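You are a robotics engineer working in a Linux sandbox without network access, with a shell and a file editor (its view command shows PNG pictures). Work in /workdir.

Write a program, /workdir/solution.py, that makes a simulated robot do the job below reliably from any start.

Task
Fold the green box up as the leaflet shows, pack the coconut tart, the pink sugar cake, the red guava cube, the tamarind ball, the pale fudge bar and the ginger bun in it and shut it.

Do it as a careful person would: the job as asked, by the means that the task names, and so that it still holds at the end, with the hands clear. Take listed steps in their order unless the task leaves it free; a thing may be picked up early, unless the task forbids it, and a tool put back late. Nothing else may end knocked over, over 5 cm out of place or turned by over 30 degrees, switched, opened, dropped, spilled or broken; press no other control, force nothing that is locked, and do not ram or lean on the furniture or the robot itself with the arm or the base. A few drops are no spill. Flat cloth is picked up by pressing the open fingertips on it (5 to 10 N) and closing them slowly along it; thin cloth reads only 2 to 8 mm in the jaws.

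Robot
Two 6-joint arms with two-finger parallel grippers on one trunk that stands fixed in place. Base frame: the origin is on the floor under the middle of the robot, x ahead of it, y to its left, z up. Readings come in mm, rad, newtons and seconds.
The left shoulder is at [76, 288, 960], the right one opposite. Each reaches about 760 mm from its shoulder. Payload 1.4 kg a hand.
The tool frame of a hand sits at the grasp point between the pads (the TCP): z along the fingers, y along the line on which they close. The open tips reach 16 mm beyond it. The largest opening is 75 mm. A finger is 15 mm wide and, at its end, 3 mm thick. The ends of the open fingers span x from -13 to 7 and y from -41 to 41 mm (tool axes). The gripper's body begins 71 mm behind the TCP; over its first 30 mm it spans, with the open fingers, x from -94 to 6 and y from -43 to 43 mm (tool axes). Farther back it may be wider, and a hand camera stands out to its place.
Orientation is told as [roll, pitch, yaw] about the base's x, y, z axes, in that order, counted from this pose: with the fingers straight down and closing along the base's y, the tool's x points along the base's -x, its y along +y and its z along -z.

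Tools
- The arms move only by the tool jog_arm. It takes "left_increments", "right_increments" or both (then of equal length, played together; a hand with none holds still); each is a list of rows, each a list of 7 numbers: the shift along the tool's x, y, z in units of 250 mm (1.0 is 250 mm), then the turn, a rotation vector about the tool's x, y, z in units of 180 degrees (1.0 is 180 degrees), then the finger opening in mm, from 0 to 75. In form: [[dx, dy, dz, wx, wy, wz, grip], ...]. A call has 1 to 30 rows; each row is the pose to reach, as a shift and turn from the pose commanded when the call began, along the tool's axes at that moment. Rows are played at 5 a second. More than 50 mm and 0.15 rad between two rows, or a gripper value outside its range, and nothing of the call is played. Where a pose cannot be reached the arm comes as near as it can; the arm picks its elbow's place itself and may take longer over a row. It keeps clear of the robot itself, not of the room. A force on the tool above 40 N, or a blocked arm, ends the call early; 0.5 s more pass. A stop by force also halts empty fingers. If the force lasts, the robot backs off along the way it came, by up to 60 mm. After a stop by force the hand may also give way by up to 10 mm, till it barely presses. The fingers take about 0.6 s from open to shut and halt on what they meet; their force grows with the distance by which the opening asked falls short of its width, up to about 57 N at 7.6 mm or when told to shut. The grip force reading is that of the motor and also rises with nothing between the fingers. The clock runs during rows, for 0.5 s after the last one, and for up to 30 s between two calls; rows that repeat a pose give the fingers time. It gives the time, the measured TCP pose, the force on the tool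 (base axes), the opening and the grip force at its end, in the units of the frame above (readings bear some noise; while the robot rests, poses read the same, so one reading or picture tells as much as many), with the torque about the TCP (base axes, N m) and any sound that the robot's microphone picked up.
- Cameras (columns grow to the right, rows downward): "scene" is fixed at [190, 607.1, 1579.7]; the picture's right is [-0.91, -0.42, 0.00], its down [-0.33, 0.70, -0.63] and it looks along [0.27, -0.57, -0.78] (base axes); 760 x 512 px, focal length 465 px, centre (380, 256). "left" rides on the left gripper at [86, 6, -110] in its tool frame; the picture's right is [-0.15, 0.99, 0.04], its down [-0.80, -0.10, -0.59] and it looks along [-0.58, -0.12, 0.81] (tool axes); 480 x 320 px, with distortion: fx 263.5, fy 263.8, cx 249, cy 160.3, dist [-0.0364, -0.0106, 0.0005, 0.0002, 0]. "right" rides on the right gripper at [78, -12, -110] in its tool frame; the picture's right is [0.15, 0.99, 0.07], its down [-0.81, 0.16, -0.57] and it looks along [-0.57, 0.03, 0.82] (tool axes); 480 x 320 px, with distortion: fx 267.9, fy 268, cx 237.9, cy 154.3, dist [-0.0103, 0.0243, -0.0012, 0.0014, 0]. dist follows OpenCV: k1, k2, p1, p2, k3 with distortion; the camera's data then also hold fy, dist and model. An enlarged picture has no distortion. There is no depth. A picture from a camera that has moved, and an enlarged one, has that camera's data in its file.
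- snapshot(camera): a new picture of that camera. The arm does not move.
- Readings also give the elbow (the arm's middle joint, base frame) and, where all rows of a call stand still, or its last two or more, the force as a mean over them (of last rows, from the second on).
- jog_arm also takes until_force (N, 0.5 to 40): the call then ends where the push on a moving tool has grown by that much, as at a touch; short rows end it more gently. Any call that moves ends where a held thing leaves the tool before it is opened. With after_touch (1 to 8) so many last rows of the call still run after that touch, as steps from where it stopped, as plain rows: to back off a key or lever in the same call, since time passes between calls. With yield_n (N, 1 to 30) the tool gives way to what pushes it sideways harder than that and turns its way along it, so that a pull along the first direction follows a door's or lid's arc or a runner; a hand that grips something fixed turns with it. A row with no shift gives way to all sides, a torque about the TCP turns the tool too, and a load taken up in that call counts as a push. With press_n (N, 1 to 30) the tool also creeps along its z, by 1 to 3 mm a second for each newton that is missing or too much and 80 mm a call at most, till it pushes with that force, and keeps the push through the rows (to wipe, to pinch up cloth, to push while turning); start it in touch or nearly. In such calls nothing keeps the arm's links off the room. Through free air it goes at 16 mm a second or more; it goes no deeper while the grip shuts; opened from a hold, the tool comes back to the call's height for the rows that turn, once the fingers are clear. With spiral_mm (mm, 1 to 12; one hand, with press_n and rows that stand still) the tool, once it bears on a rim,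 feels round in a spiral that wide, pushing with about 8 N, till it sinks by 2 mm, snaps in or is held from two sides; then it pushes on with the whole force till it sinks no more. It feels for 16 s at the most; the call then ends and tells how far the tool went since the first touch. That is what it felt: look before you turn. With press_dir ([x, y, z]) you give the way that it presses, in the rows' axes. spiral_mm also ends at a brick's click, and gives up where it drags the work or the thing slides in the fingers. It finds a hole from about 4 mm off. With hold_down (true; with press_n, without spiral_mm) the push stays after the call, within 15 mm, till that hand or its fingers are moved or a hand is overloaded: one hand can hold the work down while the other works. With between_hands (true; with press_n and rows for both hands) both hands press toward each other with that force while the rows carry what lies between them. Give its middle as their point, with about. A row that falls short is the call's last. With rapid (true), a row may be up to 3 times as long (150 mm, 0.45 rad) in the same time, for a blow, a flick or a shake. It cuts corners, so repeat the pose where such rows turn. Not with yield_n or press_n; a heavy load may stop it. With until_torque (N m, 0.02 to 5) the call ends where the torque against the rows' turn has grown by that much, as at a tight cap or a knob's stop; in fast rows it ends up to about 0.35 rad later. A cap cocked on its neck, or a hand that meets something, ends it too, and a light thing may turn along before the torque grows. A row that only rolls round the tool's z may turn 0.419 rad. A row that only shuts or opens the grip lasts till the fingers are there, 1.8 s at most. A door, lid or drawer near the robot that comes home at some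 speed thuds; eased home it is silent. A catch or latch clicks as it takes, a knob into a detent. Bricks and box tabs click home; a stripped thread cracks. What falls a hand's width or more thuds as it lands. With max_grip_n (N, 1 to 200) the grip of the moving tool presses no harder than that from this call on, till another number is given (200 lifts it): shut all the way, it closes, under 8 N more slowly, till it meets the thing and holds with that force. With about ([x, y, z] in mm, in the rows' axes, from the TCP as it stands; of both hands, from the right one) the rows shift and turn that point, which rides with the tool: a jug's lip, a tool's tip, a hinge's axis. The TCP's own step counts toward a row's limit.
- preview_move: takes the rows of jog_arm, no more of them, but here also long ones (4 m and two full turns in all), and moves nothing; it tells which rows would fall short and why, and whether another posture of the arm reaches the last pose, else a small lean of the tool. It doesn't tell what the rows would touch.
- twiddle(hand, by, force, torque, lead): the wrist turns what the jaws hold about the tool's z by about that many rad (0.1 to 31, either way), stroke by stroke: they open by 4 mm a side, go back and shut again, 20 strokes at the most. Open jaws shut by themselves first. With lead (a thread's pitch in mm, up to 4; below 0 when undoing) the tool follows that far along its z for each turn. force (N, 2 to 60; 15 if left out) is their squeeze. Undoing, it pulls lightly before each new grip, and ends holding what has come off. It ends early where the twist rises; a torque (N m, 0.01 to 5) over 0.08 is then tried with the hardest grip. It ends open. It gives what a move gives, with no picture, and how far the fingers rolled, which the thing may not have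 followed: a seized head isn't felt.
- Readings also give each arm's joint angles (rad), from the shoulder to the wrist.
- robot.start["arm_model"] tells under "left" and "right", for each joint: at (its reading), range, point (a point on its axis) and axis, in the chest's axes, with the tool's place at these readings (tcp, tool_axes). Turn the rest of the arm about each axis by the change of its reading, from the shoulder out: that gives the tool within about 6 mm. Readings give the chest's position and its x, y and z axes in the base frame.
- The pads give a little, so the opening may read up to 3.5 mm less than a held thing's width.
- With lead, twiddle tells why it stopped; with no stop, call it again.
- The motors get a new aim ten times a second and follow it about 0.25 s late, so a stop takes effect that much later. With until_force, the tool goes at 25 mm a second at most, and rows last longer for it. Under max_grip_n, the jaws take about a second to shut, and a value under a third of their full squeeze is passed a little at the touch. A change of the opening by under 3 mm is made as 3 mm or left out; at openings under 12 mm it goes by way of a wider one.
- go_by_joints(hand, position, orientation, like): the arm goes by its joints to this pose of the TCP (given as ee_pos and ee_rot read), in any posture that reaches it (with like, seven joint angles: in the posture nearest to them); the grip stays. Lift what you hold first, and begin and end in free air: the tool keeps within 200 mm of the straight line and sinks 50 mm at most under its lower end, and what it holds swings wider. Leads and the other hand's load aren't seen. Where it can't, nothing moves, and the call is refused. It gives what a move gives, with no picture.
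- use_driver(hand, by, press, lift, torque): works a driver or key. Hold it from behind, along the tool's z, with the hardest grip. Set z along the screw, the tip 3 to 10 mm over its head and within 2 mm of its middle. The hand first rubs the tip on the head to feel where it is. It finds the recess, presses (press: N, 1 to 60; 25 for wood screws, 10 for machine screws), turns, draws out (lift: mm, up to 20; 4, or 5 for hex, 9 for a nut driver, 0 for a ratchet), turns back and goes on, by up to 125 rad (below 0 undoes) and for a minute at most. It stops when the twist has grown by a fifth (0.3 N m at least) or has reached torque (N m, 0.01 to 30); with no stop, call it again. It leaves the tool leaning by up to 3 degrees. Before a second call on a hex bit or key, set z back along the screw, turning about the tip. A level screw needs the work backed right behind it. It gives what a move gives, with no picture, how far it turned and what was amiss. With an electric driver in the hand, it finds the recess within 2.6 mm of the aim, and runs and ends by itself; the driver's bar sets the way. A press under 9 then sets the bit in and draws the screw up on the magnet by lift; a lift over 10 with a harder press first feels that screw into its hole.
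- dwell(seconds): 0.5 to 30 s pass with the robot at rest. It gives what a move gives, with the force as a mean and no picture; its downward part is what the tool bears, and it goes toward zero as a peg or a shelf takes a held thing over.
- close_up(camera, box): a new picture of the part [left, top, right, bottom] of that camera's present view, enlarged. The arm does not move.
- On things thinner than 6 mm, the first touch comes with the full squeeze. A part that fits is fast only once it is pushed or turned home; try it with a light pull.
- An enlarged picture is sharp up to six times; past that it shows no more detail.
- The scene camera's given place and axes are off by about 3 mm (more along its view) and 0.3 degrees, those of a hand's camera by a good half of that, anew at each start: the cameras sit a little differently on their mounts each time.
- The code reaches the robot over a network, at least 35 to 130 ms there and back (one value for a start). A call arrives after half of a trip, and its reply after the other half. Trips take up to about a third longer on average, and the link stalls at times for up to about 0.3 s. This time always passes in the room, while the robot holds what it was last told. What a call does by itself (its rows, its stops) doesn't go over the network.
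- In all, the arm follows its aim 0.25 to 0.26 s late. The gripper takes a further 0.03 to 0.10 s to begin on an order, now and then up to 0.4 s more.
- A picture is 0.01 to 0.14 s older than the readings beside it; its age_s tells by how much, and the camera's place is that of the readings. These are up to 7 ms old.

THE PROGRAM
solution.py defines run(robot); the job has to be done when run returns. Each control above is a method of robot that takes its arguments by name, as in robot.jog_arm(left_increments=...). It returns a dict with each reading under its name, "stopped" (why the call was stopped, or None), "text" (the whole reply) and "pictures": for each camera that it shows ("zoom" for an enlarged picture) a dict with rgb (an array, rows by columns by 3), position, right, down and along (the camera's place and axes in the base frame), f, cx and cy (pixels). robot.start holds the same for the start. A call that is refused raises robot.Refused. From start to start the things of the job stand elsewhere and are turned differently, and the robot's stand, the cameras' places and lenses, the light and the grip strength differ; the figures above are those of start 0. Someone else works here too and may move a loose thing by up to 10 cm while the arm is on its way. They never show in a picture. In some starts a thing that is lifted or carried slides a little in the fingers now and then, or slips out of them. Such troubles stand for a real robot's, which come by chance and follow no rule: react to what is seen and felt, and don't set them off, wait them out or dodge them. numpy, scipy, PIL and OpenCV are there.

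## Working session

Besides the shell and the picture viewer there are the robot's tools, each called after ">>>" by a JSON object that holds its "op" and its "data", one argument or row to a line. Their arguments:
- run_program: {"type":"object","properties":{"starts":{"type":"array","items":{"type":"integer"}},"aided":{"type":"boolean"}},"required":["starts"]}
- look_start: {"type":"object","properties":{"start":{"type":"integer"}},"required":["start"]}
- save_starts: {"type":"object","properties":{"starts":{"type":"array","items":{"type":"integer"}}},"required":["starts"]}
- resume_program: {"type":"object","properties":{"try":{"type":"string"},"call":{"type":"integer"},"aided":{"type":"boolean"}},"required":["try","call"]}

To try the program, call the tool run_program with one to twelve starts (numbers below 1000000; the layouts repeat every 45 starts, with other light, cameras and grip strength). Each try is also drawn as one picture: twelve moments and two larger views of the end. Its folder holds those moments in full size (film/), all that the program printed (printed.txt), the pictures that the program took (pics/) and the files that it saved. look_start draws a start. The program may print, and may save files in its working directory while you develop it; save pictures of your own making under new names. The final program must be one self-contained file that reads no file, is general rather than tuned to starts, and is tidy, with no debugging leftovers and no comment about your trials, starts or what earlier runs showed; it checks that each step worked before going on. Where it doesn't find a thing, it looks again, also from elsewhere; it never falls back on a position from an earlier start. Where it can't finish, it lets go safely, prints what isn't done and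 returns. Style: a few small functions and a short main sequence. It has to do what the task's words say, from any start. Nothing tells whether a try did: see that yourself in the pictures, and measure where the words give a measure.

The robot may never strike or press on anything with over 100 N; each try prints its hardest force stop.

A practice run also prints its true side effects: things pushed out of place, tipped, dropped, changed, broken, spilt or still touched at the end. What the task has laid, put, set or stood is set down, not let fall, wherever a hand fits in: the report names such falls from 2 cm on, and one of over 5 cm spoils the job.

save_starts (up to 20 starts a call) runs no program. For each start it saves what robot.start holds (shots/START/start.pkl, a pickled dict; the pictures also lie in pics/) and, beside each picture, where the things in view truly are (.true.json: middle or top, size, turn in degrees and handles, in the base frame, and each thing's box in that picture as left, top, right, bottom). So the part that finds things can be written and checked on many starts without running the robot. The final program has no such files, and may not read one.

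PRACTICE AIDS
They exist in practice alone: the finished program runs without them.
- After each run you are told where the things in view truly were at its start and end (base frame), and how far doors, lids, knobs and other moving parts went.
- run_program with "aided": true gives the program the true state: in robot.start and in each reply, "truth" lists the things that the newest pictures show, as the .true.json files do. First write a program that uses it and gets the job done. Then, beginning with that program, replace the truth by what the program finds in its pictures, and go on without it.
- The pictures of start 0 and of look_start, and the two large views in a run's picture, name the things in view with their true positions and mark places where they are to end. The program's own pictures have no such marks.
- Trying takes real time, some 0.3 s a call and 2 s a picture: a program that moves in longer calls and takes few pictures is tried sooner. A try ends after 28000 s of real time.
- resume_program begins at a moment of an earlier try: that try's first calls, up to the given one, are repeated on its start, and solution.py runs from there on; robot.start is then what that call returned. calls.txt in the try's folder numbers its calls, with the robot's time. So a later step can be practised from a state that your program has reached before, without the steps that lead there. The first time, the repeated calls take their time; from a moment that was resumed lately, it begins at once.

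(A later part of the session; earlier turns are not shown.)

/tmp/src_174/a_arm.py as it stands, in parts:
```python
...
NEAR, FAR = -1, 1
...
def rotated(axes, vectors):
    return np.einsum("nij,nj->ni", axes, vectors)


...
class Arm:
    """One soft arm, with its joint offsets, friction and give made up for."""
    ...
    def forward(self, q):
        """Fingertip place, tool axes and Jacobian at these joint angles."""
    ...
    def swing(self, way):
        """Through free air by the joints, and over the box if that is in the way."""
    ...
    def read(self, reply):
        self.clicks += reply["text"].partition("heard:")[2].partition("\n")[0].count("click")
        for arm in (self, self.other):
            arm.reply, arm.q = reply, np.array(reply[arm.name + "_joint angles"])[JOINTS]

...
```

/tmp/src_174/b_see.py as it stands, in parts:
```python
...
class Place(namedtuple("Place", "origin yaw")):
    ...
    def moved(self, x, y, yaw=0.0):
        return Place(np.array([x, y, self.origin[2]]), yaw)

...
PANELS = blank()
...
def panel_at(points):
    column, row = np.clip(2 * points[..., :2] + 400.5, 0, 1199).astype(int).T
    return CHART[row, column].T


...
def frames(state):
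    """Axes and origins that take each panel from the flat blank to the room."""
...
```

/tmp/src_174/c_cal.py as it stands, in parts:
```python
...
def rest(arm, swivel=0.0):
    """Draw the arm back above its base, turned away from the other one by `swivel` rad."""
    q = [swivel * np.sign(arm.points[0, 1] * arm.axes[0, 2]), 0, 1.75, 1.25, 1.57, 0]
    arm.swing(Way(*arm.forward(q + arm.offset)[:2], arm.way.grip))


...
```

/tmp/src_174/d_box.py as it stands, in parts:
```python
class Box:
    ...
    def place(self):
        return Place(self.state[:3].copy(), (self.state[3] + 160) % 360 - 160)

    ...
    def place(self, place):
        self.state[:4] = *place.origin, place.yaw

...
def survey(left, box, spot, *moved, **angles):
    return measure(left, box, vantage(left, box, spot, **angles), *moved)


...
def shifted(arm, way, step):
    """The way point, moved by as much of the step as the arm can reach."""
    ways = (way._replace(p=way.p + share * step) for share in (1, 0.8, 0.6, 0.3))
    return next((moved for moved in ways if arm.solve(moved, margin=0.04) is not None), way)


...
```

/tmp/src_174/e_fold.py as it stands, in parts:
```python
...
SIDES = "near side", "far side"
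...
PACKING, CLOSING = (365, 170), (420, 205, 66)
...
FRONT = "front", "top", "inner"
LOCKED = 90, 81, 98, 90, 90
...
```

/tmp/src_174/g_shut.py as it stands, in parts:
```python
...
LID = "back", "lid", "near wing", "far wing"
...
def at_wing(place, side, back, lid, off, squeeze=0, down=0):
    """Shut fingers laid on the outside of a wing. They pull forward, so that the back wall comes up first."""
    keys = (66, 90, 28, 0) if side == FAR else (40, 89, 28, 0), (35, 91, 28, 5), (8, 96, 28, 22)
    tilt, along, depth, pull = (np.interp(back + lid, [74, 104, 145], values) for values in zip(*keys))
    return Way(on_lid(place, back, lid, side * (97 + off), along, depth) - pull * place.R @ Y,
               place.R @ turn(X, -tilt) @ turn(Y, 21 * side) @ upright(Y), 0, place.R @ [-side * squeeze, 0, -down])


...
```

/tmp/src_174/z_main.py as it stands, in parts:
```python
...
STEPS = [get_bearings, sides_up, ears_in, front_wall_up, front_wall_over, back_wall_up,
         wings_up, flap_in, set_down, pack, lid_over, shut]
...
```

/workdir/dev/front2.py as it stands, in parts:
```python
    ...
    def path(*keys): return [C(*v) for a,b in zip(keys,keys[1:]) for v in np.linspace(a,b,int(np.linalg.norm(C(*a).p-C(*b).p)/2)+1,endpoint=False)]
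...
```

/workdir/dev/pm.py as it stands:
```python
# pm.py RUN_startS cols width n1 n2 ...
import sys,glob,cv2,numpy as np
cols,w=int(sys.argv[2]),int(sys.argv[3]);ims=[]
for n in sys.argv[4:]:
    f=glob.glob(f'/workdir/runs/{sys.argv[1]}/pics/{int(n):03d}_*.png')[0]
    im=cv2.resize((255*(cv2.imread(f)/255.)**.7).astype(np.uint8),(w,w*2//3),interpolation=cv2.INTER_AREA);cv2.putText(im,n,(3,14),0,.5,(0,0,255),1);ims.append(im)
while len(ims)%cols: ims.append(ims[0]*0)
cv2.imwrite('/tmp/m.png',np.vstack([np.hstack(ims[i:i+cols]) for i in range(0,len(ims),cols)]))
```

```bash
cd /workdir && cat src/d_box.py; sed -n 1,215p src/b_see.py
```

```text
class Box:
    """What is known of the box: its place, the angle of each crease, and how far the packing has got."""

    def __init__(self, robot):
        self.robot, self.state = robot, np.r_[0, 0, TABLE, 0, np.zeros(len(PANELS))]
        self.seen = self.state.copy()
        self.sweets, self.covered, self.tried, self.cleared, self.tray_drawn = 0, 0, [], [], 0

    def __getitem__(self, name):
        return self.state[4 + INDEX[name]]

    def __setitem__(self, name, angle):
        self.state[4 + INDEX[name]] = angle

    @property
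    def place(self):
        return Place(self.state[:3].copy(), (self.state[3] + 160) % 360 - 160)

    @place.setter
    def place(self, place):
        self.state[:4] = *place.origin, place.yaw

    def touches(self, points):
        """How many of the points come near a panel."""
        axes, origins = frames(self.state)
        local = (points - origins[:, None]) @ axes
        return np.sum((np.abs(local[..., 2]) < 12) & (panel_at(local) == np.arange(len(axes))[:, None]))

    def look(self, view, *moved, choices=()):
        """Measure the box in a view. The creases named have one of the choices of angles,
        or else lie anywhere between where they were last seen and where they were meant to go."""
        loose = [4 + INDEX[name] for name in moved]
        spread = np.r_[10, 10, 0, 4, 0.3 + 1.5 * (np.abs(self.state[4:]) > 5)]
        spread[loose] = 5 if choices else 12
        angles = choices or np.linspace(self.state[loose], self.seen[loose], 3 if moved else 1)
        guesses = np.tile(self.state, (len(angles), 1))
        guesses[:, loose] = angles

        def merit(guess):
            seen = fit(view, guess, spread)
            strayed = np.linalg.norm((seen.state - guess) / np.maximum(spread, 1))
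            trust = seen.support - 0.04 * min(strayed, 5) - 0.025 * (guess != self.state).any()
            return trust - misfit(view, seen), trust, seen.state.tolist()

        best = max(map(merit, guesses))
        if view.fixed or best[1] < 0.45:
            best = max(best, *(merit(search(view, guess, 40)) for guess in guesses))
        if view.fixed and best[1] < 0.45 and not choices:
            best = max(best, *(merit(search(view, guess, 180)) for guess in guesses))
        if best[1] < 0.35:
            raise Trouble("the box does not look as it should")
        self.state, self.seen = np.array(best[2]), np.array(best[2])


def vantage(arm, box, spot, slant=20, side=180, distance=290):
    """A hand pose that shows a spot on the box, with the camera as nearly as may be on the given side."""
    axes, origins = frames(box.state)
    target = box.place.at(*spot)
    distance = max(distance, (rotated(axes[OWNER], RIM) + origins[OWNER] - target)[:, 2].max() + 175)
    sides = box.place.yaw + side + np.array([0, -30, 30, -60, 60, -90, 90])
    ways = (gaze(arm, target + 25 * heading(side), target + distance * turn(heading(side + 90), slant + more) @ Z,
                 heading(side)) for side in sides for more in (0, -10, 10, -20, 20))
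    return first(arm, filter(roomy, ways))


def measure(left, box, way, *moved):
    """Measure the box with the hand's camera from this pose, or else with the fixed one."""
    left.swing(way)
    view = hand_view(left)
    if not worked(box.robot, box.look, view, *moved):
        overview(left, box, *moved)
        left.swing(way)
    return view


def survey(left, box, spot, *moved, **angles):
    return measure(left, box, vantage(left, box, spot, **angles), *moved)


def overview(left, box, *moved, choices=()):
    """Measure the box with the fixed camera, which sees all of it once the arms are out of the way."""
    if box["base"] > 15:
        rest(left, 2.0)  # the right hand props the tipped tray
    else:
        make_way(left, left.other)
    corners = box.place.origin * Z + list(itertools.product((200, 680), (-120, 600), [0]))
    box.look(scene_view(box.robot, corners), *moved, choices=choices)


def first(arm, ways):
    """The first of the way points that is well within reach."""
    for way in ways:
        if arm.solve(way, margin=0.08) is not None:
            return way
    raise Trouble(f"the {arm.name} hand cannot reach its work")


def shifted(arm, way, step):
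    """The way point, moved by as much of the step as the arm can reach."""
    ways = (way._replace(p=way.p + share * step) for share in (1, 0.8, 0.6, 0.3))
    return next((moved for moved in ways if arm.solve(moved, margin=0.04) is not None), way)


def get_bearings(left, right, box):
    """Find the flat box and calibrate both arms on it."""
    box.state = find_flat(left, right)
    for arm, low, high in (right, -300, 220), (left, 0, 480):
        rest(arm.other, 1.0)
        calibrate(arm, box.state, viewpoints(arm, box.place, [220, low, 170], [520, high, 330]))
    again = find_flat(left, right)
    if np.linalg.norm(Place(again[:3], again[3]).at(*MIDDLE) - box.place.at(*MIDDLE)) > 6:
        raise Trouble("the box was moved meanwhile")


# ---------------------------------------------------------------- seeing the box

class Place(namedtuple("Place", "origin yaw")):
    """Where the box is: the table under the middle of its base, with y toward the lid."""

    @property
    def R(self):
        return turn(Z, self.yaw)

    def at(self, x, y, z=0.0):
        return self.origin + self.R @ [x, y, z]

    def moved(self, x, y, yaw=0.0):
        return Place(np.array([x, y, self.origin[2]]), yaw)

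    def toward(self, goal, share):
        """Part of the way to another place, turning about the middle of the flat blank."""
        yaw = self.yaw + share * (goal.yaw - self.yaw)
        return Place((1 - share) * self.at(*MIDDLE) + share * goal.at(*MIDDLE) - turn(Z, yaw) @ MIDDLE, yaw)


Panel = namedtuple("Panel", "parent hinge out outline")


def blank():
    """The panels of the flat box, each with the crease by which it hangs on its parent."""
    def mirrored(*half):
        return np.array(half + tuple((-x, y) for x, y in half[::-1]))
    panels = {
        "base": Panel(None, 81.5 * Y, -Y, mirrored((106.5, -81.5), (106.5, 81.5))),
        "front": Panel("base", -81.5 * Y, -Y, mirrored((106.5, -124), (106.5, -81.5))),
        "top": Panel("front", -124 * Y, -Y, mirrored((102.6, -131.3), (103, -124))),
        "inner": Panel("top", -131.3 * Y, -Y, mirrored(
            (40.7, -171.8), (42.5, -174.7), (73.5, -174.7), (75.3, -171.8), (100, -171.8), (102.6, -131.3))),
        "back": Panel(None, 81.5 * Y, Y, mirrored((106.2, 81.5), (106.2, 125))),
        "lid": Panel("back", 125 * Y, Y, mirrored((102, 125), (102, 277.5))),
        "flap": Panel("lid", 277.5 * Y, Y, mirrored((97, 277.5), (85.2, 312.3)))}
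    for side, which in (NEAR, "near "), (FAR, "far "):
        for name, parent, hinge, out, *outline in (
                ("side", "base", 106.5, side * X, (106.5, -78.5), (149, -78.5), (149, 78.5), (106.5, 78.5)),
                ("front ear", which + "side", 78.5, -Y,
                 (109.3, -78.5), (109.3, -133.3), (137.2, -133.3), (147.2, -113.5), (147.2, -78.5)),
                ("back ear", which + "side", 78.5, Y,
                 (109.3, 78.5), (147.2, 78.5), (147.2, 109.5), (137.2, 129.2), (109.3, 129.2)),
                ("wing", "lid", 102, side * X,
                 (102, 131.8), (113, 136), (124, 148.5), (136.6, 169.7), (136.6, 257.7), (102, 271.3))):
            panels[which + name] = Panel(parent, hinge * out, out, np.array(outline[::side]) * [side, 1])
    return panels


PANELS = blank()
MIDDLE = 70 * Y
INDEX = {name: i for i, name in enumerate(PANELS)}
CHART = np.full((1200, 1200), -1, np.int16)
for _name, _panel in PANELS.items():
    cv2.fillPoly(CHART, [np.int32(np.round(2 * _panel.outline + 400))], INDEX[_name])


def panel_at(points):
    column, row = np.clip(2 * points[..., :2] + 400.5, 0, 1199).astype(int).T
    return CHART[row, column].T


def rim_points():
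    """Points around all panels, once for each face: panel, face, place, outward direction, whether cut."""
    found = []
    for i, panel in enumerate(PANELS.values()):
        corners = np.pad(panel.outline, ((0, 0), (0, 1)))
        for a, b in zip(corners, np.roll(corners, -1, 0)):
            count = int(np.linalg.norm(b - a) / 7)
            found += [(i, face, a + (b - a) * (k + 0.5) / count, np.cross(unit(b - a), Z))
                      for k in range(count) for face in (-1, 1)]
    owner, face, points, out = map(np.array, zip(*found))
    return owner, face, points, out, panel_at(points + 1.4 * out) < 0


OWNER, FACE, RIM, OUTWARD, CUT = rim_points()


def frames(state):
    """Axes and origins that take each panel from the flat blank to the room."""
    placed = {None: (turn(Z, state[3]), state[:3] + CARD / 2 * Z)}
    for (name, panel), angle in zip(PANELS.items(), state[4:]):
        R, origin = placed[panel.parent]
        folded = R @ turn([panel.out[1], -panel.out[0], 0], angle)
        placed[name] = folded, origin + (R - folded) @ panel.hinge
    return map(np.array, zip(*(placed[name] for name in PANELS)))


class View:
    """A picture without distortion or colour cast, and the place of its camera."""

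    def __init__(self, picture, fixed=False):
        self.fixed = fixed
        self.K = np.array([[picture["f"], 0, picture["cx"] - 0.5],
                           [0, picture.get("fy") or picture["f"], picture["cy"] - 0.5], [0, 0, 1]])
        self.p, self.R = camera_place(picture)
        rgb = cv2.undistort(np.float32(picture["rgb"]) + 3, self.K, picture.get("dist"))
        self.clear = cv2.erode(np.uint8(rgb[..., 0] > 2), np.ones((5, 5)), borderValue=0)
        rgb = cv2.GaussianBlur(np.maximum(rgb, 1), (0, 0), 0.8)
        self.rgb = rgb / np.median(rgb[rgb.min(2) > 0.85 * np.percentile(rgb.min(2), 97)], axis=0)
        red, green, blue = np.moveaxis(self.rgb, 2, 0)
        self.greenness = green - (red + blue) / 2
        self.green = np.uint8(green > np.maximum(1.22 * red, 1.08 * blue))

    def project(self, points, shake=np.zeros(6)):
        seen = (points - self.p - shake[:3]) @ exp(shake[3:] / 200) @ self.R @ self.K.T
        return seen[..., :2] / np.maximum(seen[..., 2:], 1)

    def on_level(self, pixels, height):
        rays = np.insert(pixels, 2, 1, axis=-1) @ np.linalg.inv(self.K).T @ self.R.T
        return self.p + rays * (height - self.p[2]) / np.minimum(rays[..., 2:], -1e-3)


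def sample(image, pixels, order=0):
    return ndimage.map_coordinates(image, [pixels[..., 1], pixels[..., 0]], order=order)


def borders(view, state):
    """Where the green should end in this view: panels, points on them, and the way out of the green."""
    axes, origins = frames(state)
    R, eyes = axes[OWNER], np.einsum("pji,pj->pi", axes, view.p - origins)[:, None]

    def depth(points):
        rays = unit(points - view.p) @ axes
        far = -eyes[..., 2] / (rays[..., 2] + 1e-9)
        hit = (far > 0) & (panel_at(eyes + far[..., None] * rays) == np.arange(len(axes))[:, None])
        return np.where(hit, far, np.inf).min(0)

    points, out, normal = rotated(R, RIM) + origins[OWNER], rotated(R, OUTWARD), R[:, :, 2] * FACE[:, None]
    distance, eye = np.linalg.norm(view.p - points, axis=1), unit(view.p - points)
    pixel = distance / view.K[0, 0]
    aside = unit(np.cross(np.cross(out, normal), eye))
    aside *= np.sign(dot(aside, normal))[:, None]
    points = points + CARD / 2 * np.where(CUT[:, None], normal, aside)
    beyond, across = (np.isfinite(depth(points + way * (2.5 + 2 * pixel[:, None]) * aside)) for way in (1, -1))
    flutes_show = CARD * dot(out, eye) > np.maximum(pixel, 1)
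    usable = np.where(CUT, np.where(flutes_show, beyond, (beyond != across) & (dot(normal, eye) > 0)),
                      across & ~beyond)
    pixels = view.project(points)
    usable &= (depth(points) > distance - 6) & (sample(view.clear, pixels) > 0)
    leaving = unit(((aside * np.where(beyond, -1, 1)[:, None]) @ view.R)[:, :2])
    local = np.einsum("nji,nj->ni", R, points - origins[OWNER])
    return OWNER[usable], local[usable], pixels[usable], leaving[usable]


def edges(view, pixels, leaving, reach):
    """How far along each line the green ends, and whether it does."""
    steps = np.arange(-reach - 4, reach + 4.1, 0.25)
    lines = pixels[:, None] + steps[:, None] * leaving[:, None]
    level = sample(view.greenness, lines, 1)
    drop = -4 * ndimage.gaussian_filter1d(level, 2, axis=1, order=1)[:, 12:-12]
    fair = (sample(view.green, lines[:, :-24]) & sample(view.clear, lines[:, 24:])) > 0
    fair &= (drop > 0.1 * level[:, :-24]) & (drop >= np.roll(drop, 1, 1)) & (drop >= np.roll(drop, -1, 1))
    merit = fair * drop * np.maximum(0, 1 - (steps[12:-12] / (reach + 0.9)) ** 2)
    return steps[12:-12][merit.argmax(1)], merit.max(1, initial=0) > 0.004


Fit = namedtuple("Fit", "state shake weight support")


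def fit(view, state, spread, unrest=4.0, reach=22):
    """Fit the box, and the place of a hand's camera a little, to the edges in a view."""
    spread = np.r_[spread, [0.001 if view.fixed else unrest] * 6]
    free, start = np.flatnonzero(spread), np.r_[state, np.zeros(6)]
    values = start.copy()
    for reach in np.r_[np.geomspace(reach, 3, 9), 3, 3]:
        moved = copy.copy(view)
        moved.p, moved.R = view.p + values[-6:-3], exp(values[-3:] / 200) @ view.R
        owner, local, pixels, leaving = borders(moved, values[:-6])
        miss, found = edges(view, pixels, leaving, reach)

        def shift(values):
            axes, origins = frames(values[:-6])
            return dot(view.project(rotated(axes[owner], local) + origins[owner], values[-6:]) - pixels, leaving)

        slopes = np.transpose([shift(values + 0.01 * step) / 0.01 for step in np.eye(len(values))[free]])
        step, noise = np.zeros(len(free)), reach / 4
        doubt = spread[free] ** 2 + (free < 4) * 2 * (values - start)[free] ** 2
        for _ in range(4):
            trusted = slopes.T * found / (noise ** 2 + (miss - slopes @ step) ** 2) / 4
            weight = trusted @ slopes + np.diag(1 / doubt)
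            step = np.linalg.solve(weight, trusted @ miss + (start - values)[free] / doubt)
        values[free] += step
    agree = found & (np.abs(miss) < 1.6)
    return Fit(values[:-6], values[-6:], weight[-6:, -6:], agree.sum() / (len(agree) + 10))


def misfit(view, seen):
    """The share of the box's shape that is not green, and of the green that is not the box."""
    shape = 0 * view.green
    for R, origin, panel in zip(*frames(seen.state), PANELS.values()):
        cv2.fillPoly(shape, [np.int32(view.project(panel.outline @ R[:, :2].T + origin, seen.shake))], 1)
    wrong = cv2.erode((shape ^ view.green) & view.clear, np.ones((5, 5)))
    return wrong.sum() / (((shape | view.green) & view.clear).sum() + 1)


def search(view, state, sweep):
    """Slide and turn the box's shape over the whole table, to where it covers the most green."""
    corner, cell = np.array([0, -500]), 4
    grid = np.moveaxis(np.mgrid[:230, :330], 0, -1) * cell + corner
    pixels = view.project(np.insert(np.float64(grid), 2, state[2], axis=2))
    chart = np.float32((2.0 * sample(view.green, pixels) - 1) * sample(view.clear, pixels))
    tries = []
    for yaw in state[3] + np.arange(-sweep, sweep + 1, 4):
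        shape = np.zeros((170, 170), np.float32)
        for R, origin, panel in zip(*frames(np.r_[state[:3], yaw, state[4:]]), PANELS.values()):
            shadow = view.on_level(view.project(panel.outline @ R[:, :2].T + origin), state[2])
            cv2.fillPoly(shape, [np.int32((shadow - state[:3])[:, 1::-1] / cell + 85.5)], 1)
        scores = cv2.filter2D(chart, -1, 2 * shape - cv2.dilate(shape, np.ones((11, 11))))
        best = np.unravel_index(scores.argmax(), scores.shape)
        tries.append((scores.max(), *grid[best], state[2], yaw))
    return np.r_[max(tries)[1:], state[4:]]
```

```bash
cd /workdir && python dev/pm.py 174_start78 3 420 836 849 859 874 878 889 903 907 918 946 950 960; grep -n "" runs/174_start78/calls.txt | sed -n 790,835p | cut -d: -f2 | tr '\n' ';'; cat dev/sv.py
```

```text
790 1588.8 s jog_arm;791 1590.3 s jog_arm;792 1594.1 s jog_arm;793 1595.3 s jog_arm;794 1597.0 s jog_arm;795 1598.4 s jog_arm;796 1602.4 s jog_arm;797 1602.4 s snapshot;798 1609.0 s jog_arm;799 1610.6 s jog_arm;800 1613.9 s jog_arm;801 1615.5 s jog_arm;802 1616.6 s jog_arm;803 1617.7 s jog_arm;804 1619.2 s jog_arm;805 1620.4 s jog_arm;806 1621.5 s jog_arm;807 1622.7 s jog_arm;808 1627.5 s jog_arm;809 1632.3 s jog_arm;810 1636.9 s jog_arm;811 1637.0 s snapshot;812 1637.1 s close_up;813 1643.5 s jog_arm;814 1648.0 s jog_arm;815 1648.1 s snapshot;816 1653.3 s jog_arm;817 1656.0 s jog_arm;818 1657.8 s jog_arm;819 1659.3 s jog_arm;820 1660.9 s jog_arm;821 1665.1 s jog_arm;822 1666.3 s jog_arm;823 1667.6 s jog_arm;824 1669.1 s jog_arm;825 1673.1 s jog_arm;826 1673.2 s snapshot;827 1679.5 s jog_arm;828 1681.1 s jog_arm;829 1685.3 s jog_arm;830 1686.8 s jog_arm;831 1687.8 s jog_arm;832 1689.0 s jog_arm;833 1690.1 s jog_arm;834 1691.3 s jog_arm;835 1692.5 s jog_arm;import sys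,pickle,main
from main import *
_m=main.matched;rec=[]
def m(v,s,c,n,t):
    r=_m(v,s,c,n,t);rec.append((r[0],n,s));return r
main.matched=m
def load(run):
    f=open(f'/workdir/runs/{run}/sweets.pkl','rb');o={}
    try:
        while 1:
            c,rgb,K,p,R,cl,z=pickle.load(f);v=View.__new__(View);v.rgb=np.float32(rgb);v.K,v.p,v.R=K,p,R;v.clear=np.unpackbits(cl)[:rgb[...,0].size].reshape(rgb.shape[:2]);o[c]=v,z
    except EOFError: return o
def show(c,v,z):
    rec.clear();list(sweets_in(v,z));im=np.uint8(np.clip(v.rgb*200,0,255));im[v.clear==0]//=2
    for i in range(0,len(rec),6):
        f,n,s=min(rec[i:i+6]);cv2.polylines(im,[cv2.convexHull(np.int32(s))],1,(0,0,255));cv2.putText(im,'%s %.1f'%(n[:2],f),tuple(np.int32(s.mean(0))-[20,0]),0,.4,(0,255,255))
    cv2.putText(im,str(c),(4,14),0,.5,(255,255,0));return cv2.resize(im,(480,320))[:270]
if __name__=='__main__':
    ims=[]
    for a in sys.argv[1:]:
        if 'start' in a: V=load(a);print(list(V))
        else: ims.append(show(int(a),*V[int(a)]))
    if ims:
        ims+=[0*ims[0]]*(-len(ims)%3);cv2.imwrite('/tmp/m.png',np.vstack([np.hstack(ims[i:i+3]) for i in range(0,len(ims),3)])[...,::-1])
```

View /tmp/m.png

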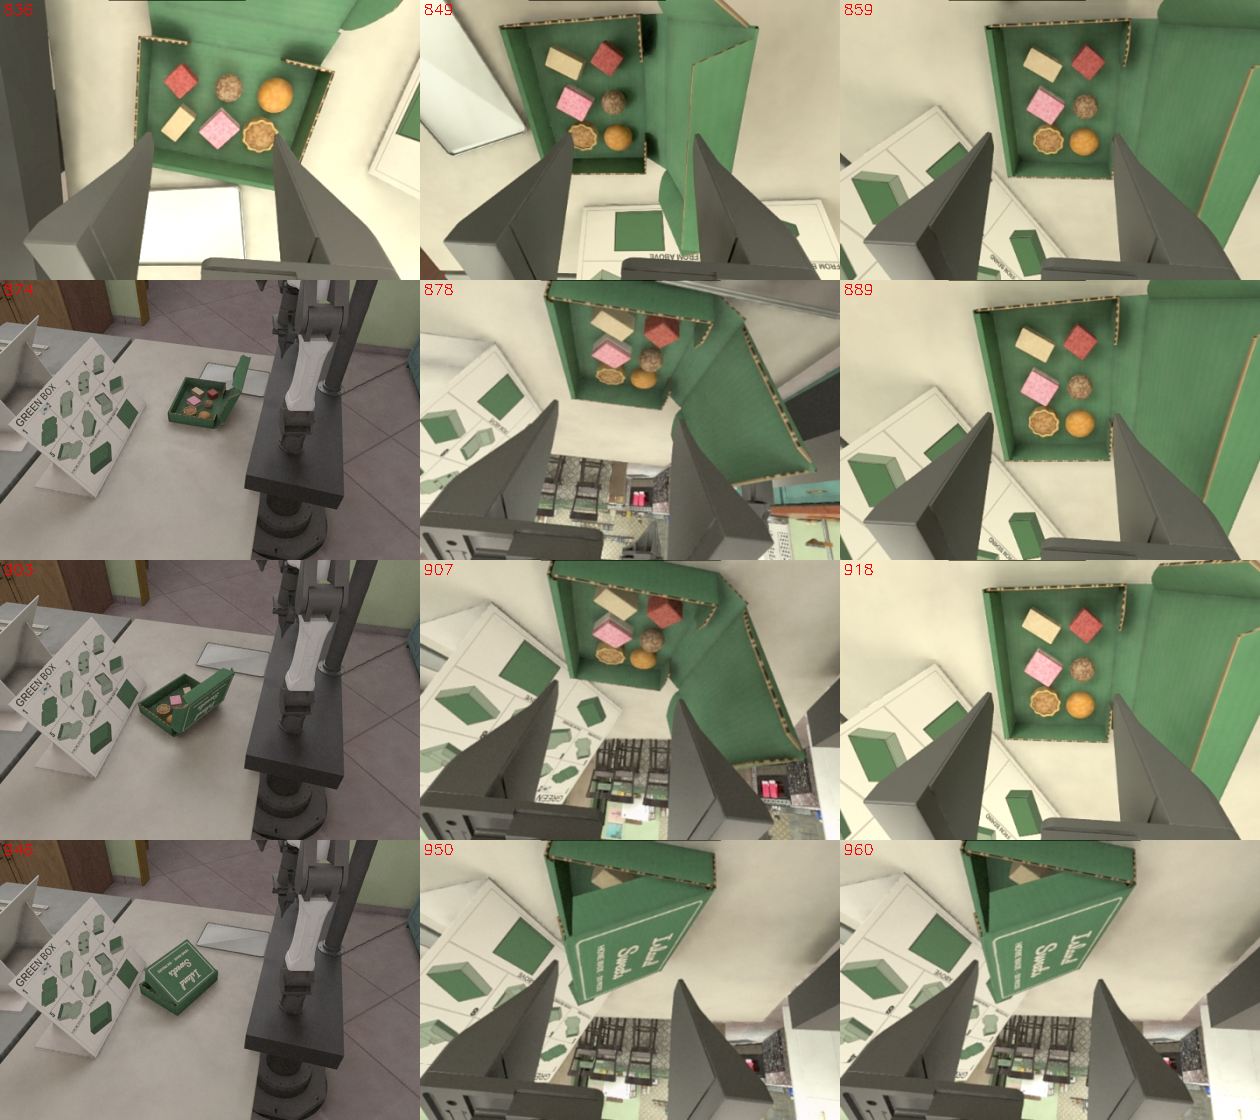

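```bash
cd /workdir/dev && cat dry2.py; cat harness.py; cat ../runs/174_start78/pics/878_right.json | head -c 600
```

```text
import sys;sys.path.insert(0,'/workdir/dev')
import main,pickle,traceback
from main import *
BODY=np.array([(x,y,z) for x in(-94,6) for y in(-43,43) for z in(-71,-101)]+[(x,y,z) for x in(66,106) for y in(-20,20) for z in(-100,-130)]+[(-90,y,-47) for y in(-26,26)])-TIP
class Rb:
    Refused=KeyError
    start=pickle.load(open(f'/workdir/shots/{sys.argv[1]}/start.pkl','rb'))
    def __getattr__(s,n): return lambda **k:s.start
def play(s,path,options,others=None):
    if others:
        for a,b in zip(path,others): play(s,[a],{});play(s.other,[b],{})
        return
    where='>'.join([f'{f.name}:{f.lineno}' for f in traceback.extract_stack() if 'main' in f.filename and f.lineno>260][-2:]);rec['n']+=1
    po,Ro=s.other.pose();wo=po+Ro@([-44,0,-166]-TIP);bo=po+BODY@Ro.T
    for q,way in path:
        p,R,_=s.forward(q+s.offset);w=p+R@([-44,0,-166]-TIP);b=p+BODY@R.T
        for k,v in(('wrists',np.linalg.norm(w-wo)),('z',b[:,2].min()-box.state[2]),('hands',np.linalg.norm(b[:,None]-bo,axis=2).min()),('plate',min(np.linalg.norm(np.maximum(0,b[:,::2]-[165,850]),axis=1).min(),np.linalg.norm(np.maximum(0,w[::2]-[165,850]))-45))): rec[k]=min(rec.get(k,(1e9,)),(round(v),where))
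    s.aim,s.way=path[-1];s.q=s.command=s.aim;s.clicks=2
Arm.play=play;Arm.squeeze=2
Arm.width=property(lambda s:9 if any(f.name in('back_wall_up','lock_tabs') for f in traceback.extract_stack()) else 60 if traceback.extract_stack()[-2].name=='stroke' else 40 if any(f.name=='pack' for f in traceback.extract_stack()) else 2.5)
def cal(arm,state,ways):
    for w in itertools.islice(ways,20): arm.swing(w)

_n=[0]
def lidlook(s,k):
    if k.get('choices'):
        _n[0]+=len(k['choices'])==4
        for n,a in zip(LID,LID_POSES[[0,1,1,3,3][_n[0]]]): s[n]=a
main.calibrate=cal;Box.look=lambda s,*a,**k:lidlook(s,k)
Rb.start['pictures']['zoom']=Rb.start['pictures']['scene']
r=Rb();box=Box(r);L,R=Arm(r,'left',box),Arm(r,'right',box);L.other,R.other=R,L
import json
T={}
for c in('scene','left','right'): T.update({t['name']:Sweet(t['name'],np.array(t['centre']),t['yaw'],True) for t in json.load(open(f'/workdir/shots/{sys.argv[1]}/pics/000_{c}.true.json'))['things'] if t['name'] in KINDS})
main.sweets_in=lambda v,z:list(T.values())
_put=main.put
def put(R,way):
    s=min(T.values(),key=lambda s:apart(s.p,R.taken_at.p));T[s.name]=s._replace(p=way.p);_put(R,way)
main.put=put
main.packed=lambda l,b:(survey(l,b,(8,8),slant=5,side=100,distance=335),rest(l,.8),(sum(inside(b,s) for s in T.values()),np.array([(s.p-b.place.origin)@b.place.R for s in T.values() if inside(b,s)]*400).reshape(-1,3)))[2]
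for st in STEPS:
    if st.__name__ in sys.argv[3:]: continue
    rec=dict(n=0)
    try: st(L,R,box)
    except Trouble as e: print('TROUBLE',e,[f'{f.name}:{f.lineno}' for f in traceback.extract_tb(e.__traceback__)][1:4])
    lim=dict(wrists=190,z=35,hands=70,plate=35)
    print(st.__name__,rec['n'],{k:v for k,v in rec.items() if k in lim and v[0]<lim[k]})
    if st.__name__ in sys.argv[2:3]: break
import main,pickle,os,time,traceback,builtins
from main import *
cv2.setNumThreads(1)
np.set_printoptions(linewidth=200,suppress=True,precision=1)
TRUE={'front':'front wall','top':'wall top','inner':'inner wall','back':'back wall','lid':'lid','flap':'lid flap'}
for a,b in(('near ','left '),('far ','right ')):
    for n in('side','front ear','back ear','wing'): TRUE[a+n]=b+n.replace('wing','lid wing')
G=dict(calls=0,frame=0*Z,step='',fix=False)
def say(*a):
    with open('log.txt','a') as f: builtins.print(G['calls'],*a,file=f)
main.print=lambda *a,**k:say('!!',*a)
class Proxy:
    def __init__(s,r): s.r,s.start,s.Refused=r,r.start,r.Refused
    def __getattr__(s,n):
        f=getattr(s.r,n)
        def call(**k):
            G['calls']+=1;r=f(**k);s.last=r
            if r.get('stopped'): say('stop',[f'{f.name}:{f.lineno}' for f in traceback.extract_stack() if 'main' in f.filename and f.lineno>290][-1:],r['stopped'][11:85],r['left_force'],r['right_force'],r['left_gripper_width'],r['right_gripper_width'])
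            if 'heard:' in r['text']: say('heard',r['text'].partition('heard:')[2].partition('\n')[0])
            return r
        return call
def truth(r):
    s=np.full(19,np.nan);T={t['name']:t for t in r.get('truth',[])}
    for n,t in TRUE.items():
        for k,v in T.items():
            if 'now' in v and k[10:]==t: s[4+INDEX[n]]=v['now']
    b=T.get('green box')
    if b:
        s[:2]=b['centre'][:2]-turn(Z,b['yaw'])[:2,1]*81.5*(1-polar(b['tilt'])[0])+G['frame'][:2];s[3]=b['yaw'];s[4]=b['tilt'];s[4+INDEX['back']]-=b['tilt']
    return s
def diff(a,t):
    d=a-t;d[3]=(d[3]+90)%180-90;return d
_look=Box.look
def look(s,view,*moved,**k):
    prior=s.state.copy();err=None
    try: _look(s,view,*moved,**k)
    except Trouble as e: err=e
    t=truth(s.robot.last);d=diff(s.state,t)
    bad={n:(round(s[n]),round(t[4+i])) for n,i in INDEX.items() if abs(d[4+i])>4 or(n in moved and t[4+i]==t[4+i])}
    say('look',s.state[[0,1,3]].round(),'err',d[[0,1,3]],'sup %.2f'%G['fit'].support,bad,err or '')
    with open('looks.pkl','ab') as f: pickle.dump((G['calls'],G['step'],moved,prior,t,[*s.robot.last['pictures'].values()][0],G['view'].p,G['view'].R,np.packbits(G['view'].clear)),f)
    if G['fix'] and(err or(np.abs(d)>[7,7,9,4]+[9]*15).any()):
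        say('FIXED');s.state=s.state-np.nan_to_num(d);s.seen=s.state.copy()
    elif err: raise err
    L=G['L'];pickle.dump((L,L.other,s,G['calls'],G['frame']),open('at%d.pkl'%G['calls'],'wb'))
Box.look=look
_fit=main.fit
def fit(view,*a,**k):
    f=_fit(view,*a,**k)
    if G.get('view') is not view or f.support>G['fit'].support: G.update(view=view,fit=f)
    return f
main.fit=fit
_cal=main.calibrate
def calibrate(arm,state,ways):
    G['frame']=0*Z;t=truth(G['start']);G['frame']=np.nan_to_num(state[:3]-t[:3])
    _cal(arm,state,ways);say('cal',arm.name,(arm.offset*1000).round(),arm.shift,'frame',G['frame'])
main.calibrate=calibrate
def traced(name):
    f=getattr(main,name)
    def g(arm,*a,**k):
        try: return f(arm,*a,**k)
        finally: say(' ',name,'w',arm.width,'e',(arm.pose()[0]-arm.way.p).round(),'f',arm.way.force.round())
    setattr(main,name,g)
for n in('catch','pinch','follow'): traced(n)
Arm.taken_at=None
Arm.__getstate__=lambda s:{**s.__dict__,'robot':None,'reply':{k:v for k,v in s.reply.items() if k not in('pictures','truth')}}
Box.__getstate__=lambda s:{**s.__dict__,'robot':None,'last':None}
def go(robot,resume=None,at=None,until=None,fix=False,steps=None,tries=3):
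    r=Proxy(robot);G['fix']=fix;names=[s.__name__ for s in STEPS]
    if robot.start['t']:
        import glob
        def gap(f): a=pickle.load(open(f,'rb'))[0].reply;return abs(a['t']-robot.start['t'])+sum(np.abs(np.subtract(a[k],robot.start[k])).sum() for k in('left_ee_pos','right_ee_pos'))
        f=min(glob.glob('/workdir/runs/*/%s.pkl'%('at%d'%at if at else resume)),key=gap);say(f,gap(f))
        L,R,box,G['calls'],G['frame']=pickle.load(open(f,'rb'));i=names.index(resume) if resume in names else 0
        box.cleared=getattr(box,'cleared',[]);box.tried=getattr(box,'tried',[]);box.tray_drawn=getattr(box,'tray_drawn',0);box.sweets=getattr(box,'sweets',0);box.covered=getattr(box,'covered',0);L.robot=R.robot=box.robot=r;q=L.q;L.read(robot.start);say('resumed',np.abs(q-L.q).max())
    else:
        G['start']=robot.start;box=Box(r);L,R=Arm(r,'left',box),Arm(r,'right',box);L.other,R.other=R,L;i=0
    t0=time.time();G['L']=L;L.box=R.box=box
    for step in steps or STEPS[i:]:
        G['step']=n=step.__name__;pickle.dump((L,R,box,G['calls'],G['frame']),open(n+'.pkl','wb'));say('STEP',n,'t',L.reply['t'],'real',round(time.time()-t0))
        if n==until: break
        try: ok=attempt(step,L,R,box,tries)
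        except Exception: say(traceback.format_exc());ok=False
        if not ok: builtins.print('FAILED',n);break
    else: pickle.dump((L,R,box,G['calls'],G['frame']),open('end.pkl','wb'));say('END real',round(time.time()-t0))

def watch(box,names,arms=('right',),cam='right',when=lambda:True):
    _play=Arm.play
    def play(s,*a):
        _play(s,*a)
        if s.name in arms and when():
            t=truth(s.robot.snapshot(camera=cam or s.name));P=box.place;I=lambda v:' '.join('%.0f'%x for x in v)
            say('tip',I(P.R.T@(s.pose()[0]-P.origin)),'f',I(P.R.T@s.way.force),'w',s.width,'a',I(t[4+INDEX[n]] for n in names),'d',I(t[:2]-P.origin[:2]) )
    Arm.play=play
def peek(box,names,funcs,cam=None):
    """log the true angles after each go() called straight from these functions"""
    on=[0];watch(box,names,('left','right'),cam,lambda:on[0]);_go=Arm.go
    def go(s,*a,**k):
        on[0]=sys._getframe(1).f_code.co_name in funcs
        try: _go(s,*a,**k)
        finally: on[0]=0
    Arm.go=go
import sys
def rel(box,s):
    T={t['name']:t for t in box.robot.last.get('truth',[]) if t['name'] in KINDS}
    if not T: return ''
    t=min(T.values(),key=lambda t:apart(t['centre']+G['frame'],s.p));return t['name'][:4],(s.p-t['centre']-G['frame'])[:2].round()
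_sw=main.sweets_in
def sweets_in(view,table):
    r=list(_sw(view,table));G['sw']=r
    with open('sweets.pkl','ab') as f: pickle.dump((G['calls'],np.float16(view.rgb),view.K,view.p,view.R,np.packbits(view.clear),table),f)
    return r
main.sweets_in=sweets_in
_pick=main.pick
def pick(right,box,sweet,*a):
    e=rel(box,sweet);r=_pick(right,box,sweet,*a);s=min(G['sw'],key=lambda s:apart(s.p,sweet.p),default=None)
    say('pick',sweet.name[:4],int(sweet.whole),*e,s and(int(s.whole),(s.p-sweet.p)[:2].round()),'tilt',r,'w',right.width);return r
main.pick=pick
_packed=main.packed
def packed(left,box):
    r=_packed(left,box);P=box.place
    say('in',r[0],len(r[1]),*['%s %d %d t%d'%(t['name'][:2],*((t['centre']+G['frame']-P.origin)@P.R)[:2],t['tilt']) for t in box.robot.last.get('truth',[]) if t['name'] in KINDS and t['centre'][1]>60][-6 if r[0]>4 else 9:]);return r
main.packed=packed

def spy_shut():
    I=lambda v:' '.join('%.0f'%x for x in v);_play=Arm.play;n=[0]
    def play(s,*a):
        _play(s,*a)
        f=sys._getframe(2).f_code.co_name;g=sys._getframe(3).f_code.co_name
        if G['step']=='shut' and (sys._getframe(1).f_code.co_name=='go_both' or 'tuck_flap' in (f,g,sys._getframe(4).f_code.co_name)):
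            n[0]+=1
            if n[0]%2 and f!='tuck_flap': return
            t=truth(s.robot.snapshot(camera='left'));P=Place(np.r_[t[:2],s.box.state[2]],s.box.place.yaw+diff(t,s.box.state)[3])
            say('~',*[x for a in ([s,s.other] if f=='wings_in' else [s]) for x in (a.name[0],I(P.R.T@(a.pose()[0]-P.origin)))],'f',I(P.R.T@s.way.force),'a',I(t[4+INDEX[k]] for k in LID+('flap',)),'d',I(P.R.T[:2,:2]@(t[:2]-s.box.state[:2])),'%.0f'%(P.yaw-s.box.place.yaw))
    Arm.play=play

def spy_roll(rows=6,funcs=('roll_over',)):
    I=lambda v:' '.join('%.0f'%x for x in v);_play=Arm.play;n=[0]
    def play(s,path,options,others=None):
        fr=[sys._getframe(k).f_code.co_name for k in (2,3)]
        if s.name!='right' or not set(fr)&set(funcs): return _play(s,path,options,others)
        for i in range(0,len(path),rows):
            _play(s,path[i:i+rows],options);n[0]+=1
            if fr[0]=='follow' and n[0]%3: continue
            t=truth(s.robot.snapshot(camera='right'));P=s.box.place
            say('~',I(P.R.T@(s.pose()[0]+s.width/2*s.pose()[1][:,1]-P.origin)+[0,81.5,0]),'w%.0f'%s.width,'f',I((P.R.T@s.way.force)[1:]),'a',I(t[4+INDEX[k]] for k in FRONT+('near front ear','near side','base')),'d',I(t[:2]-P.origin[:2]),'L',I(np.degrees(log(s.other.pose()[1]@s.other.way.R.T))))
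    Arm.play=play

def mark(*names):
    for name in names:
        def g(*a,f=getattr(main,name),name=name,**k):
            L=G['L'];pickle.dump((L,L.other,L.box,G['calls'],G['frame']),open('at%d.pkl'%G['calls'],'wb'));say('mark',name);return f(*a,**k)
        g.__name__=name;setattr(main,name,g)

_grip=Arm.grip
def grip(s,o,force=200,wait=0.6):
    _grip(s,o,force,wait)
    if force<3 and o==0:
        G.setdefault('gl',[]).append('%.1f/%.1f'%(s.width,s.reply['right_grasp_force']))
        if force>1: say('grips',*G.pop('gl'))
Arm.grip=grip
{"position": [410.3, -201.8, 962.5], "right": [-0.9917, -0.1159, -0.0565], "down": [-0.0909, 0.3175, 0.9439], "along": [-0.0915, 0.9411, -0.3254], "f": 274.2, "cx": 238.5, "cy": 166.5, "fy": 274.8, "dist": [0.013, -0.0005, 0.0, -0.0001, 0], "model": "radial", "age_s": 0.121}
```

```bash
cd /workdir/dev && cat > dry4.py <<'EOF'
# clearance between hand and box during every swing
import sys,re
src=open('/workdir/dev/dry2.py').read().split("for st in STEPS:")[0]
exec(src)
from scipy.spatial import cKDTree
gx=np.moveaxis(np.mgrid[-150:151:4,-176:314:4,:1],0,-1).reshape(-1,3).astype(float);own=panel_at(gx);gx,own=gx[own>=0],own[own>=0]
def hand(w):
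    f=[(x*z/55*-85 if z<55 else -85*x,s*(w/2+t*z/3),-z) for s in(-1,1) for z in range(0,85,6) for x in(0,.5,1) for t in(0,1)]
    b=list(itertools.product(np.linspace(-94,6,7),np.linspace(-43,43,6),(-87,-117,-150)))+list(itertools.product((20,40,60,80,100),(-15,15),(-118,-140)))
    return np.array(f+b)
_play=Arm.play
def play2(s,path,options,others=None):
    if sys._getframe(1).f_code.co_name=='swing':
        ax,o=frames(box.state);tree=cKDTree(rotated(ax[own],gx)+o[own]);qs=[s.aim]+[q for q,_ in path];H=hand(path[-1][1].grip)
        d=[]
        for a,b in zip(qs,qs[1:]):
            for q in np.linspace(a,b,8):
                p,R,_=s.forward(q+s.offset);dd,i=tree.query(p+H@R.T);d.append((dd.min(),list(PANELS)[own[i[dd.argmin()]]],len(d)))
        m=min(d)
        if m[0]<22: print('  ',s.name,'%.0f'%m[0],m[1],'at %.2f'%(m[2]/len(d)),'ends %.0f %.0f'%(d[0][0],d[-1][0]),[f.name for f in traceback.extract_stack() if 'main' in f.filename][:-1])
    _play(s,path,options,others)
Arm.play=play2
for st in STEPS:
    rec=dict(n=0);print(st.__name__)
    if st is lid_over: box['near wing']=box['far wing']=53
    st(L,R,box)
EOF
time python dry4.py 3
```

```text
get_bearings
sides_up
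ears_in
front_wall_up
front_wall_over
back_wall_up
wings_up
flap_in
set_down
pack
lid_over
shut
   right 16 near wing at 0.00 ends 16 545 ['shut', 'measure_lid', 'worked', 'overview', 'make_way', 'rest']
   left 14 far wing at 0.00 ends 14 173 ['shut', 'measure_lid', 'worked', 'overview', 'make_way', 'rest']
   left 8 flap at 0.00 ends 8 244 ['shut', 'measure_lid', 'worked', 'overview', 'make_way', 'rest']
real	0m38.023s
user	0m37.905s
sys	0m0.179s
```

```bash
cd /workdir/dev && cat > dry5.py <<'EOF'
src=open('/workdir/dev/dry4.py').read().split("_play=Arm.play")[0]
exec(src)
_play=Arm.play
def play2(s,path,options,others=None):
    if sys._getframe(1).f_code.co_name=='swing' and on:
        ax,o=frames(box.state);tree=cKDTree(rotated(ax[own],gx)+o[own]);qs=[s.aim]+[q for q,_ in path];H=hand(path[-1][1].grip)
        out=[]
        for a,b in zip(qs,qs[1:]):
            d=[]
            for q in np.linspace(a,b,8):
                p,R,_=s.forward(q+s.offset);dd,i=tree.query(p+H@R.T);d.append((dd.min(),list(PANELS)[own[i[dd.argmin()]]]))
            if min(d)[0]<70: out.append('%.0f %s %s'%(*min(d),(box.place.R.T@(p-box.place.origin)).round()))
        print(s.name,len(path),*out,sep=' | ')
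    _play(s,path,options,others)
Arm.play=play2;rec=dict(n=0)
box.place=box.place.moved(*CLOSING)
for n,a in zip(FRONT+SIDES+LID+('flap',),LOCKED+(48,26,53,53,98)): box[n]=a
for n in PANELS:
    if 'ear' in n: box[n]=88
for key in (55,30),(50,28):
  for sw in -1.3,1.7:
    on=0
    for arm,side in (L,FAR),(R,NEAR): arm.swing(shifted(arm,at_wing(box.place,side,*key,0),side*36*box.place.R@X))
    on=1;rest(R,.6 if sw<0 else 1.7);rest(L,sw)
print('approach')
on=0;survey(L,box,(0,20));rest(R,.6);on=1
for arm,side in (L,FAR),(R,NEAR): arm.swing(at_wing(box.place,side,48,26,74))
EOF
time python dry5.py 3
```

```text
right | 17 | 31 lid [-147.   48.  133.] | 46 near wing [-168.    6.  138.]
left | 19 | 14 far wing [134.  84. 154.] | 19 far wing [127.  82. 175.] | 31 far wing [ 98.  70. 175.] | 30 flap [ 68.  61. 176.] | 33 lid [ 39.  55. 177.] | 30 lid [  9.  52. 179.] | 32 lid [-20.  52. 181.] | 36 flap [-49.  54. 184.] | 45 flap [-76.  59. 187.] | 53 flap [-102.   67.  191.] | 52 near wing [-127.   76.  195.] | 53 near wing [-150.   88.  200.] | 63 near wing [-172.  101.  204.]
right | 27 | 31 lid [-143.   46.  131.] | 43 near wing [-161.    1.  135.] | 68 near wing [-183.  -42.  138.]
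left | 13 | 14 far wing [134.  84. 139.] | 14 far wing [134.  84. 164.] | 24 far wing [153. 105. 175.] | 36 far wing [182. 142. 176.] | 64 far wing [205. 182. 179.]
right | 18 | 30 near wing [-136.   91.  129.] | 32 lid [-152.   46.  134.] | 48 near wing [-174.    4.  139.]
left | 20 | 13 far wing [134. 100. 154.] | 13 far wing [128.  97. 174.] | 20 far wing [101.  84. 173.] | 16 flap [ 74.  75. 172.] | 17 flap [ 46.  68. 173.] | 26 flap [ 19.  63. 174.] | 25 lid [ -9.  62. 175.] | 27 flap [-35.  62. 178.] | 33 lid [-61.  65. 180.] | 41 flap [-86.  71. 184.] | 43 flap [-110.   78.  188.] | 43 near wing [-133.   87.  192.] | 48 near wing [-155.   97.  197.] | 61 near wing [-175.  110.  202.]
right | 28 | 30 near wing [-135.   90.  129.] | 31 lid [-148.   43.  132.] | 44 near wing [-166.   -2.  135.] | 69 near wing [-188.  -44.  138.]
left | 11 | 13 far wing [163. 130. 131.] | 45 far wing [189. 163. 135.]
approach
left | 28 | 67 flap [ 10.  47. 196.] | 61 flap [ 18.  52. 194.] | 55 flap [ 26.  56. 192.] | 49 flap [ 35.  60. 190.] | 43 flap [ 44.  64. 188.] | 37 flap [ 52.  68. 185.] | 32 flap [ 61.  72. 183.] | 30 flap [ 70.  76. 180.] | 29 flap [ 79.  79. 178.] | 30 flap [ 88.  82. 176.] | 28 far wing [ 98.  86. 174.] | 25 far wing [107.  88. 172.] | 24 far wing [117.  91. 171.] | 23 far wing [126.  94. 170.] | 23 far wing [136.  97. 170.] | 25 far wing [146. 100. 170.] | 31 far wing [157. 103. 171.] | 39 far wing [167. 107. 172.] | 48 far wing [172. 108. 156.] | 50 far wing [171. 108. 128.]
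right | 18 | 65 lid [-171.  108.  127.]
real	0m3.836s
user	0m3.919s
sys	0m0.067s
```

```bash
cd /workdir && for r in runs/170_start* runs/16[0-9]_start* runs/15[0-9]_start*; do [ -f $r/log.txt ] && grep -q "STEP shut" $r/log.txt && echo $r $(sed -n '/STEP shut/,$p' $r/log.txt | grep -c "~ l .* r ") $(sed -n '/STEP shut/,$p' $r/log.txt | grep -c "look") ; done | tail -30; sed -n '/STEP shut/,$p' runs/170_start30/log.txt | cut -c1-150 | head -24
```

```text
runs/170_start115 10 5
runs/170_start28 10 5
runs/170_start29 10 5
runs/170_start30 10 5
runs/170_start31 10 5
runs/170_start32 10 5
runs/170_start34 10 5
runs/151_start101 10 5
runs/151_start102 10 5
runs/151_start90 10 5
runs/151_start91 10 5
runs/151_start93 31 13
runs/151_start95 10 5
runs/151_start98 20 8
runs/151_start99 10 7
runs/156_start20 10 5
runs/156_start21 10 5
runs/156_start22 10 5
runs/156_start24 10 5
runs/156_start26 10 5
runs/156_start27 16 13
912 STEP shut t 1863.3 real 2185
917   pinch w 2.1 e [0. 0. 0.] f [0. 0. 0.]
923 look [418. 202.  64.] err [ 1.3 -0.  -1.2] sup 0.68 {} 
931 ~ l 116 97 130 r -115 103 129 f -3 0 0 a 47 27 nan 69 98 d 0 2 1
934 ~ l 98 97 129 r -101 102 129 f -5 0 0 a 46 27 nan 97 98 d 0 2 1
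937 ~ l 98 62 127 r -99 69 130 f -6 0 0 a 58 32 nan 96 98 d 1 -1 0
940 ~ l 98 32 116 r -98 36 120 f -6 0 0 a nan 35 nan 96 98 d 0 -7 0
943 ~ l 98 7 105 r -98 14 107 f -7 0 -0 a nan 38 nan 95 98 d -1 -10 0
946 ~ l 97 -18 85 r -100 -10 87 f -8 0 -0 a nan 41 nan 95 98 d -1 -10 0
949 ~ l 97 -22 76 r -100 -16 78 f -8 0 -1 a nan 46 nan 94 98 d 2 -12 0
952 ~ l 97 -28 68 r -100 -19 69 f -8 0 -1 a nan 51 nan 93 98 d 1 -12 1
955 ~ l 98 -33 63 r -99 -23 63 f -8 0 -1 a nan 54 nan 92 98 d 1 -12 1
958 ~ l 98 -36 54 r -100 -27 53 f -8 0 -1 a nan nan nan 92 98 d -0 -10 2
963 look [427. 195.  66.] err [ 1.8 -2.   0.2] sup 0.72 {'back': (91, 90), 'lid': (57, 56), 'near wing': (87, 86), 'far back ear': (84, 90), 'far wing
966 look [428. 198.  66.] err [2.2 1.4 0.4] sup 0.76 {'back': (91, 90), 'lid': (56, 56), 'near wing': (87, 86), 'far back ear': (84, 90), 'far wing': 
969 ~ l 1 -42 173 f 0 0 0 a 90 56 86 86 98 d -2 1 -0
972 ~ l 4 -52 86 f 0 0 -1 a 91 66 86 86 97 d -2 1 -0
975 ~ l 2 -31 72 f -0 1 -1 a 90 72 86 86 100 d -2 8 -0
978 ~ l 1 -32 65 f 0 0 -2 a 90 76 87 87 100 d -2 8 -0
981 ~ l 2 -32 57 f 0 1 -2 a 89 82 87 87 99 d -2 8 -0
982   follow w 70.8 e [ 4. -3. -2.] f [-2.  1. -2.]
984 ~ l 4 -35 44 f 0 0 -10 a 89 94 87 87 97 d -4 15 -0
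986 ~ l 3 -38 108 f 0 0 0 a 89 94 87 87 97 d -4 15 -0
990 look [415. 199.  66.] err [ 1.9 -1.7  0.2] sup 0.67 {'back': (89, 89), 'lid': (94, 94), 'near back ear': (86, 92), 'near wing': (87, 87), 'far bac
```

```bash
cd /workdir && ls runs | cut -d_ -f1 | uniq -c | awk '$1>8' | tail -5; for r in $(ls runs | cut -d_ -f1 | uniq -c | awk '$1>8{print $2}' | tail -1); do for d in runs/${r}_*; do echo $d $(stat -c %y $d/pics/000_scene.png | cut -c12-19) $(stat -c %y $d/film.png | cut -c12-19); done; done; for d in runs/174_* runs/170_*; do echo $d $(stat -c %y $d/pics/000_scene.png | cut -c12-19) $(stat -c %y $d/film.png | cut -c12-19); done
```

```text
     12 131
     12 137
runs/137_start0 00:00:00 00:00:00
runs/137_start11 00:00:00 00:00:00
runs/137_start12 00:00:00 00:00:00
runs/137_start15 00:00:00 00:00:00
runs/137_start16 00:00:00 00:00:00
runs/137_start19 00:00:00 00:00:00
runs/137_start46 00:00:00 00:00:00
runs/137_start48 00:00:00 00:00:00
runs/137_start50 00:00:00 00:00:00
runs/137_start51 00:00:00 00:00:00
runs/137_start53 00:00:00 00:00:00
runs/137_start9 00:00:00 00:00:00
runs/174_start123 00:00:00 00:00:00
runs/174_start73 00:00:00 00:00:00
runs/174_start77 00:00:00 00:00:00
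runs/174_start78 00:00:00 00:00:00
runs/170_start115 00:00:00 00:00:00
runs/170_start28 00:00:00 00:00:00
runs/170_start29 00:00:00 00:00:00
runs/170_start30 00:00:00 00:00:00
runs/170_start31 00:00:00 00:00:00
runs/170_start32 00:00:00 00:00:00
runs/170_start33 00:00:00 00:00:00
runs/170_start34 00:00:00 00:00:00
```

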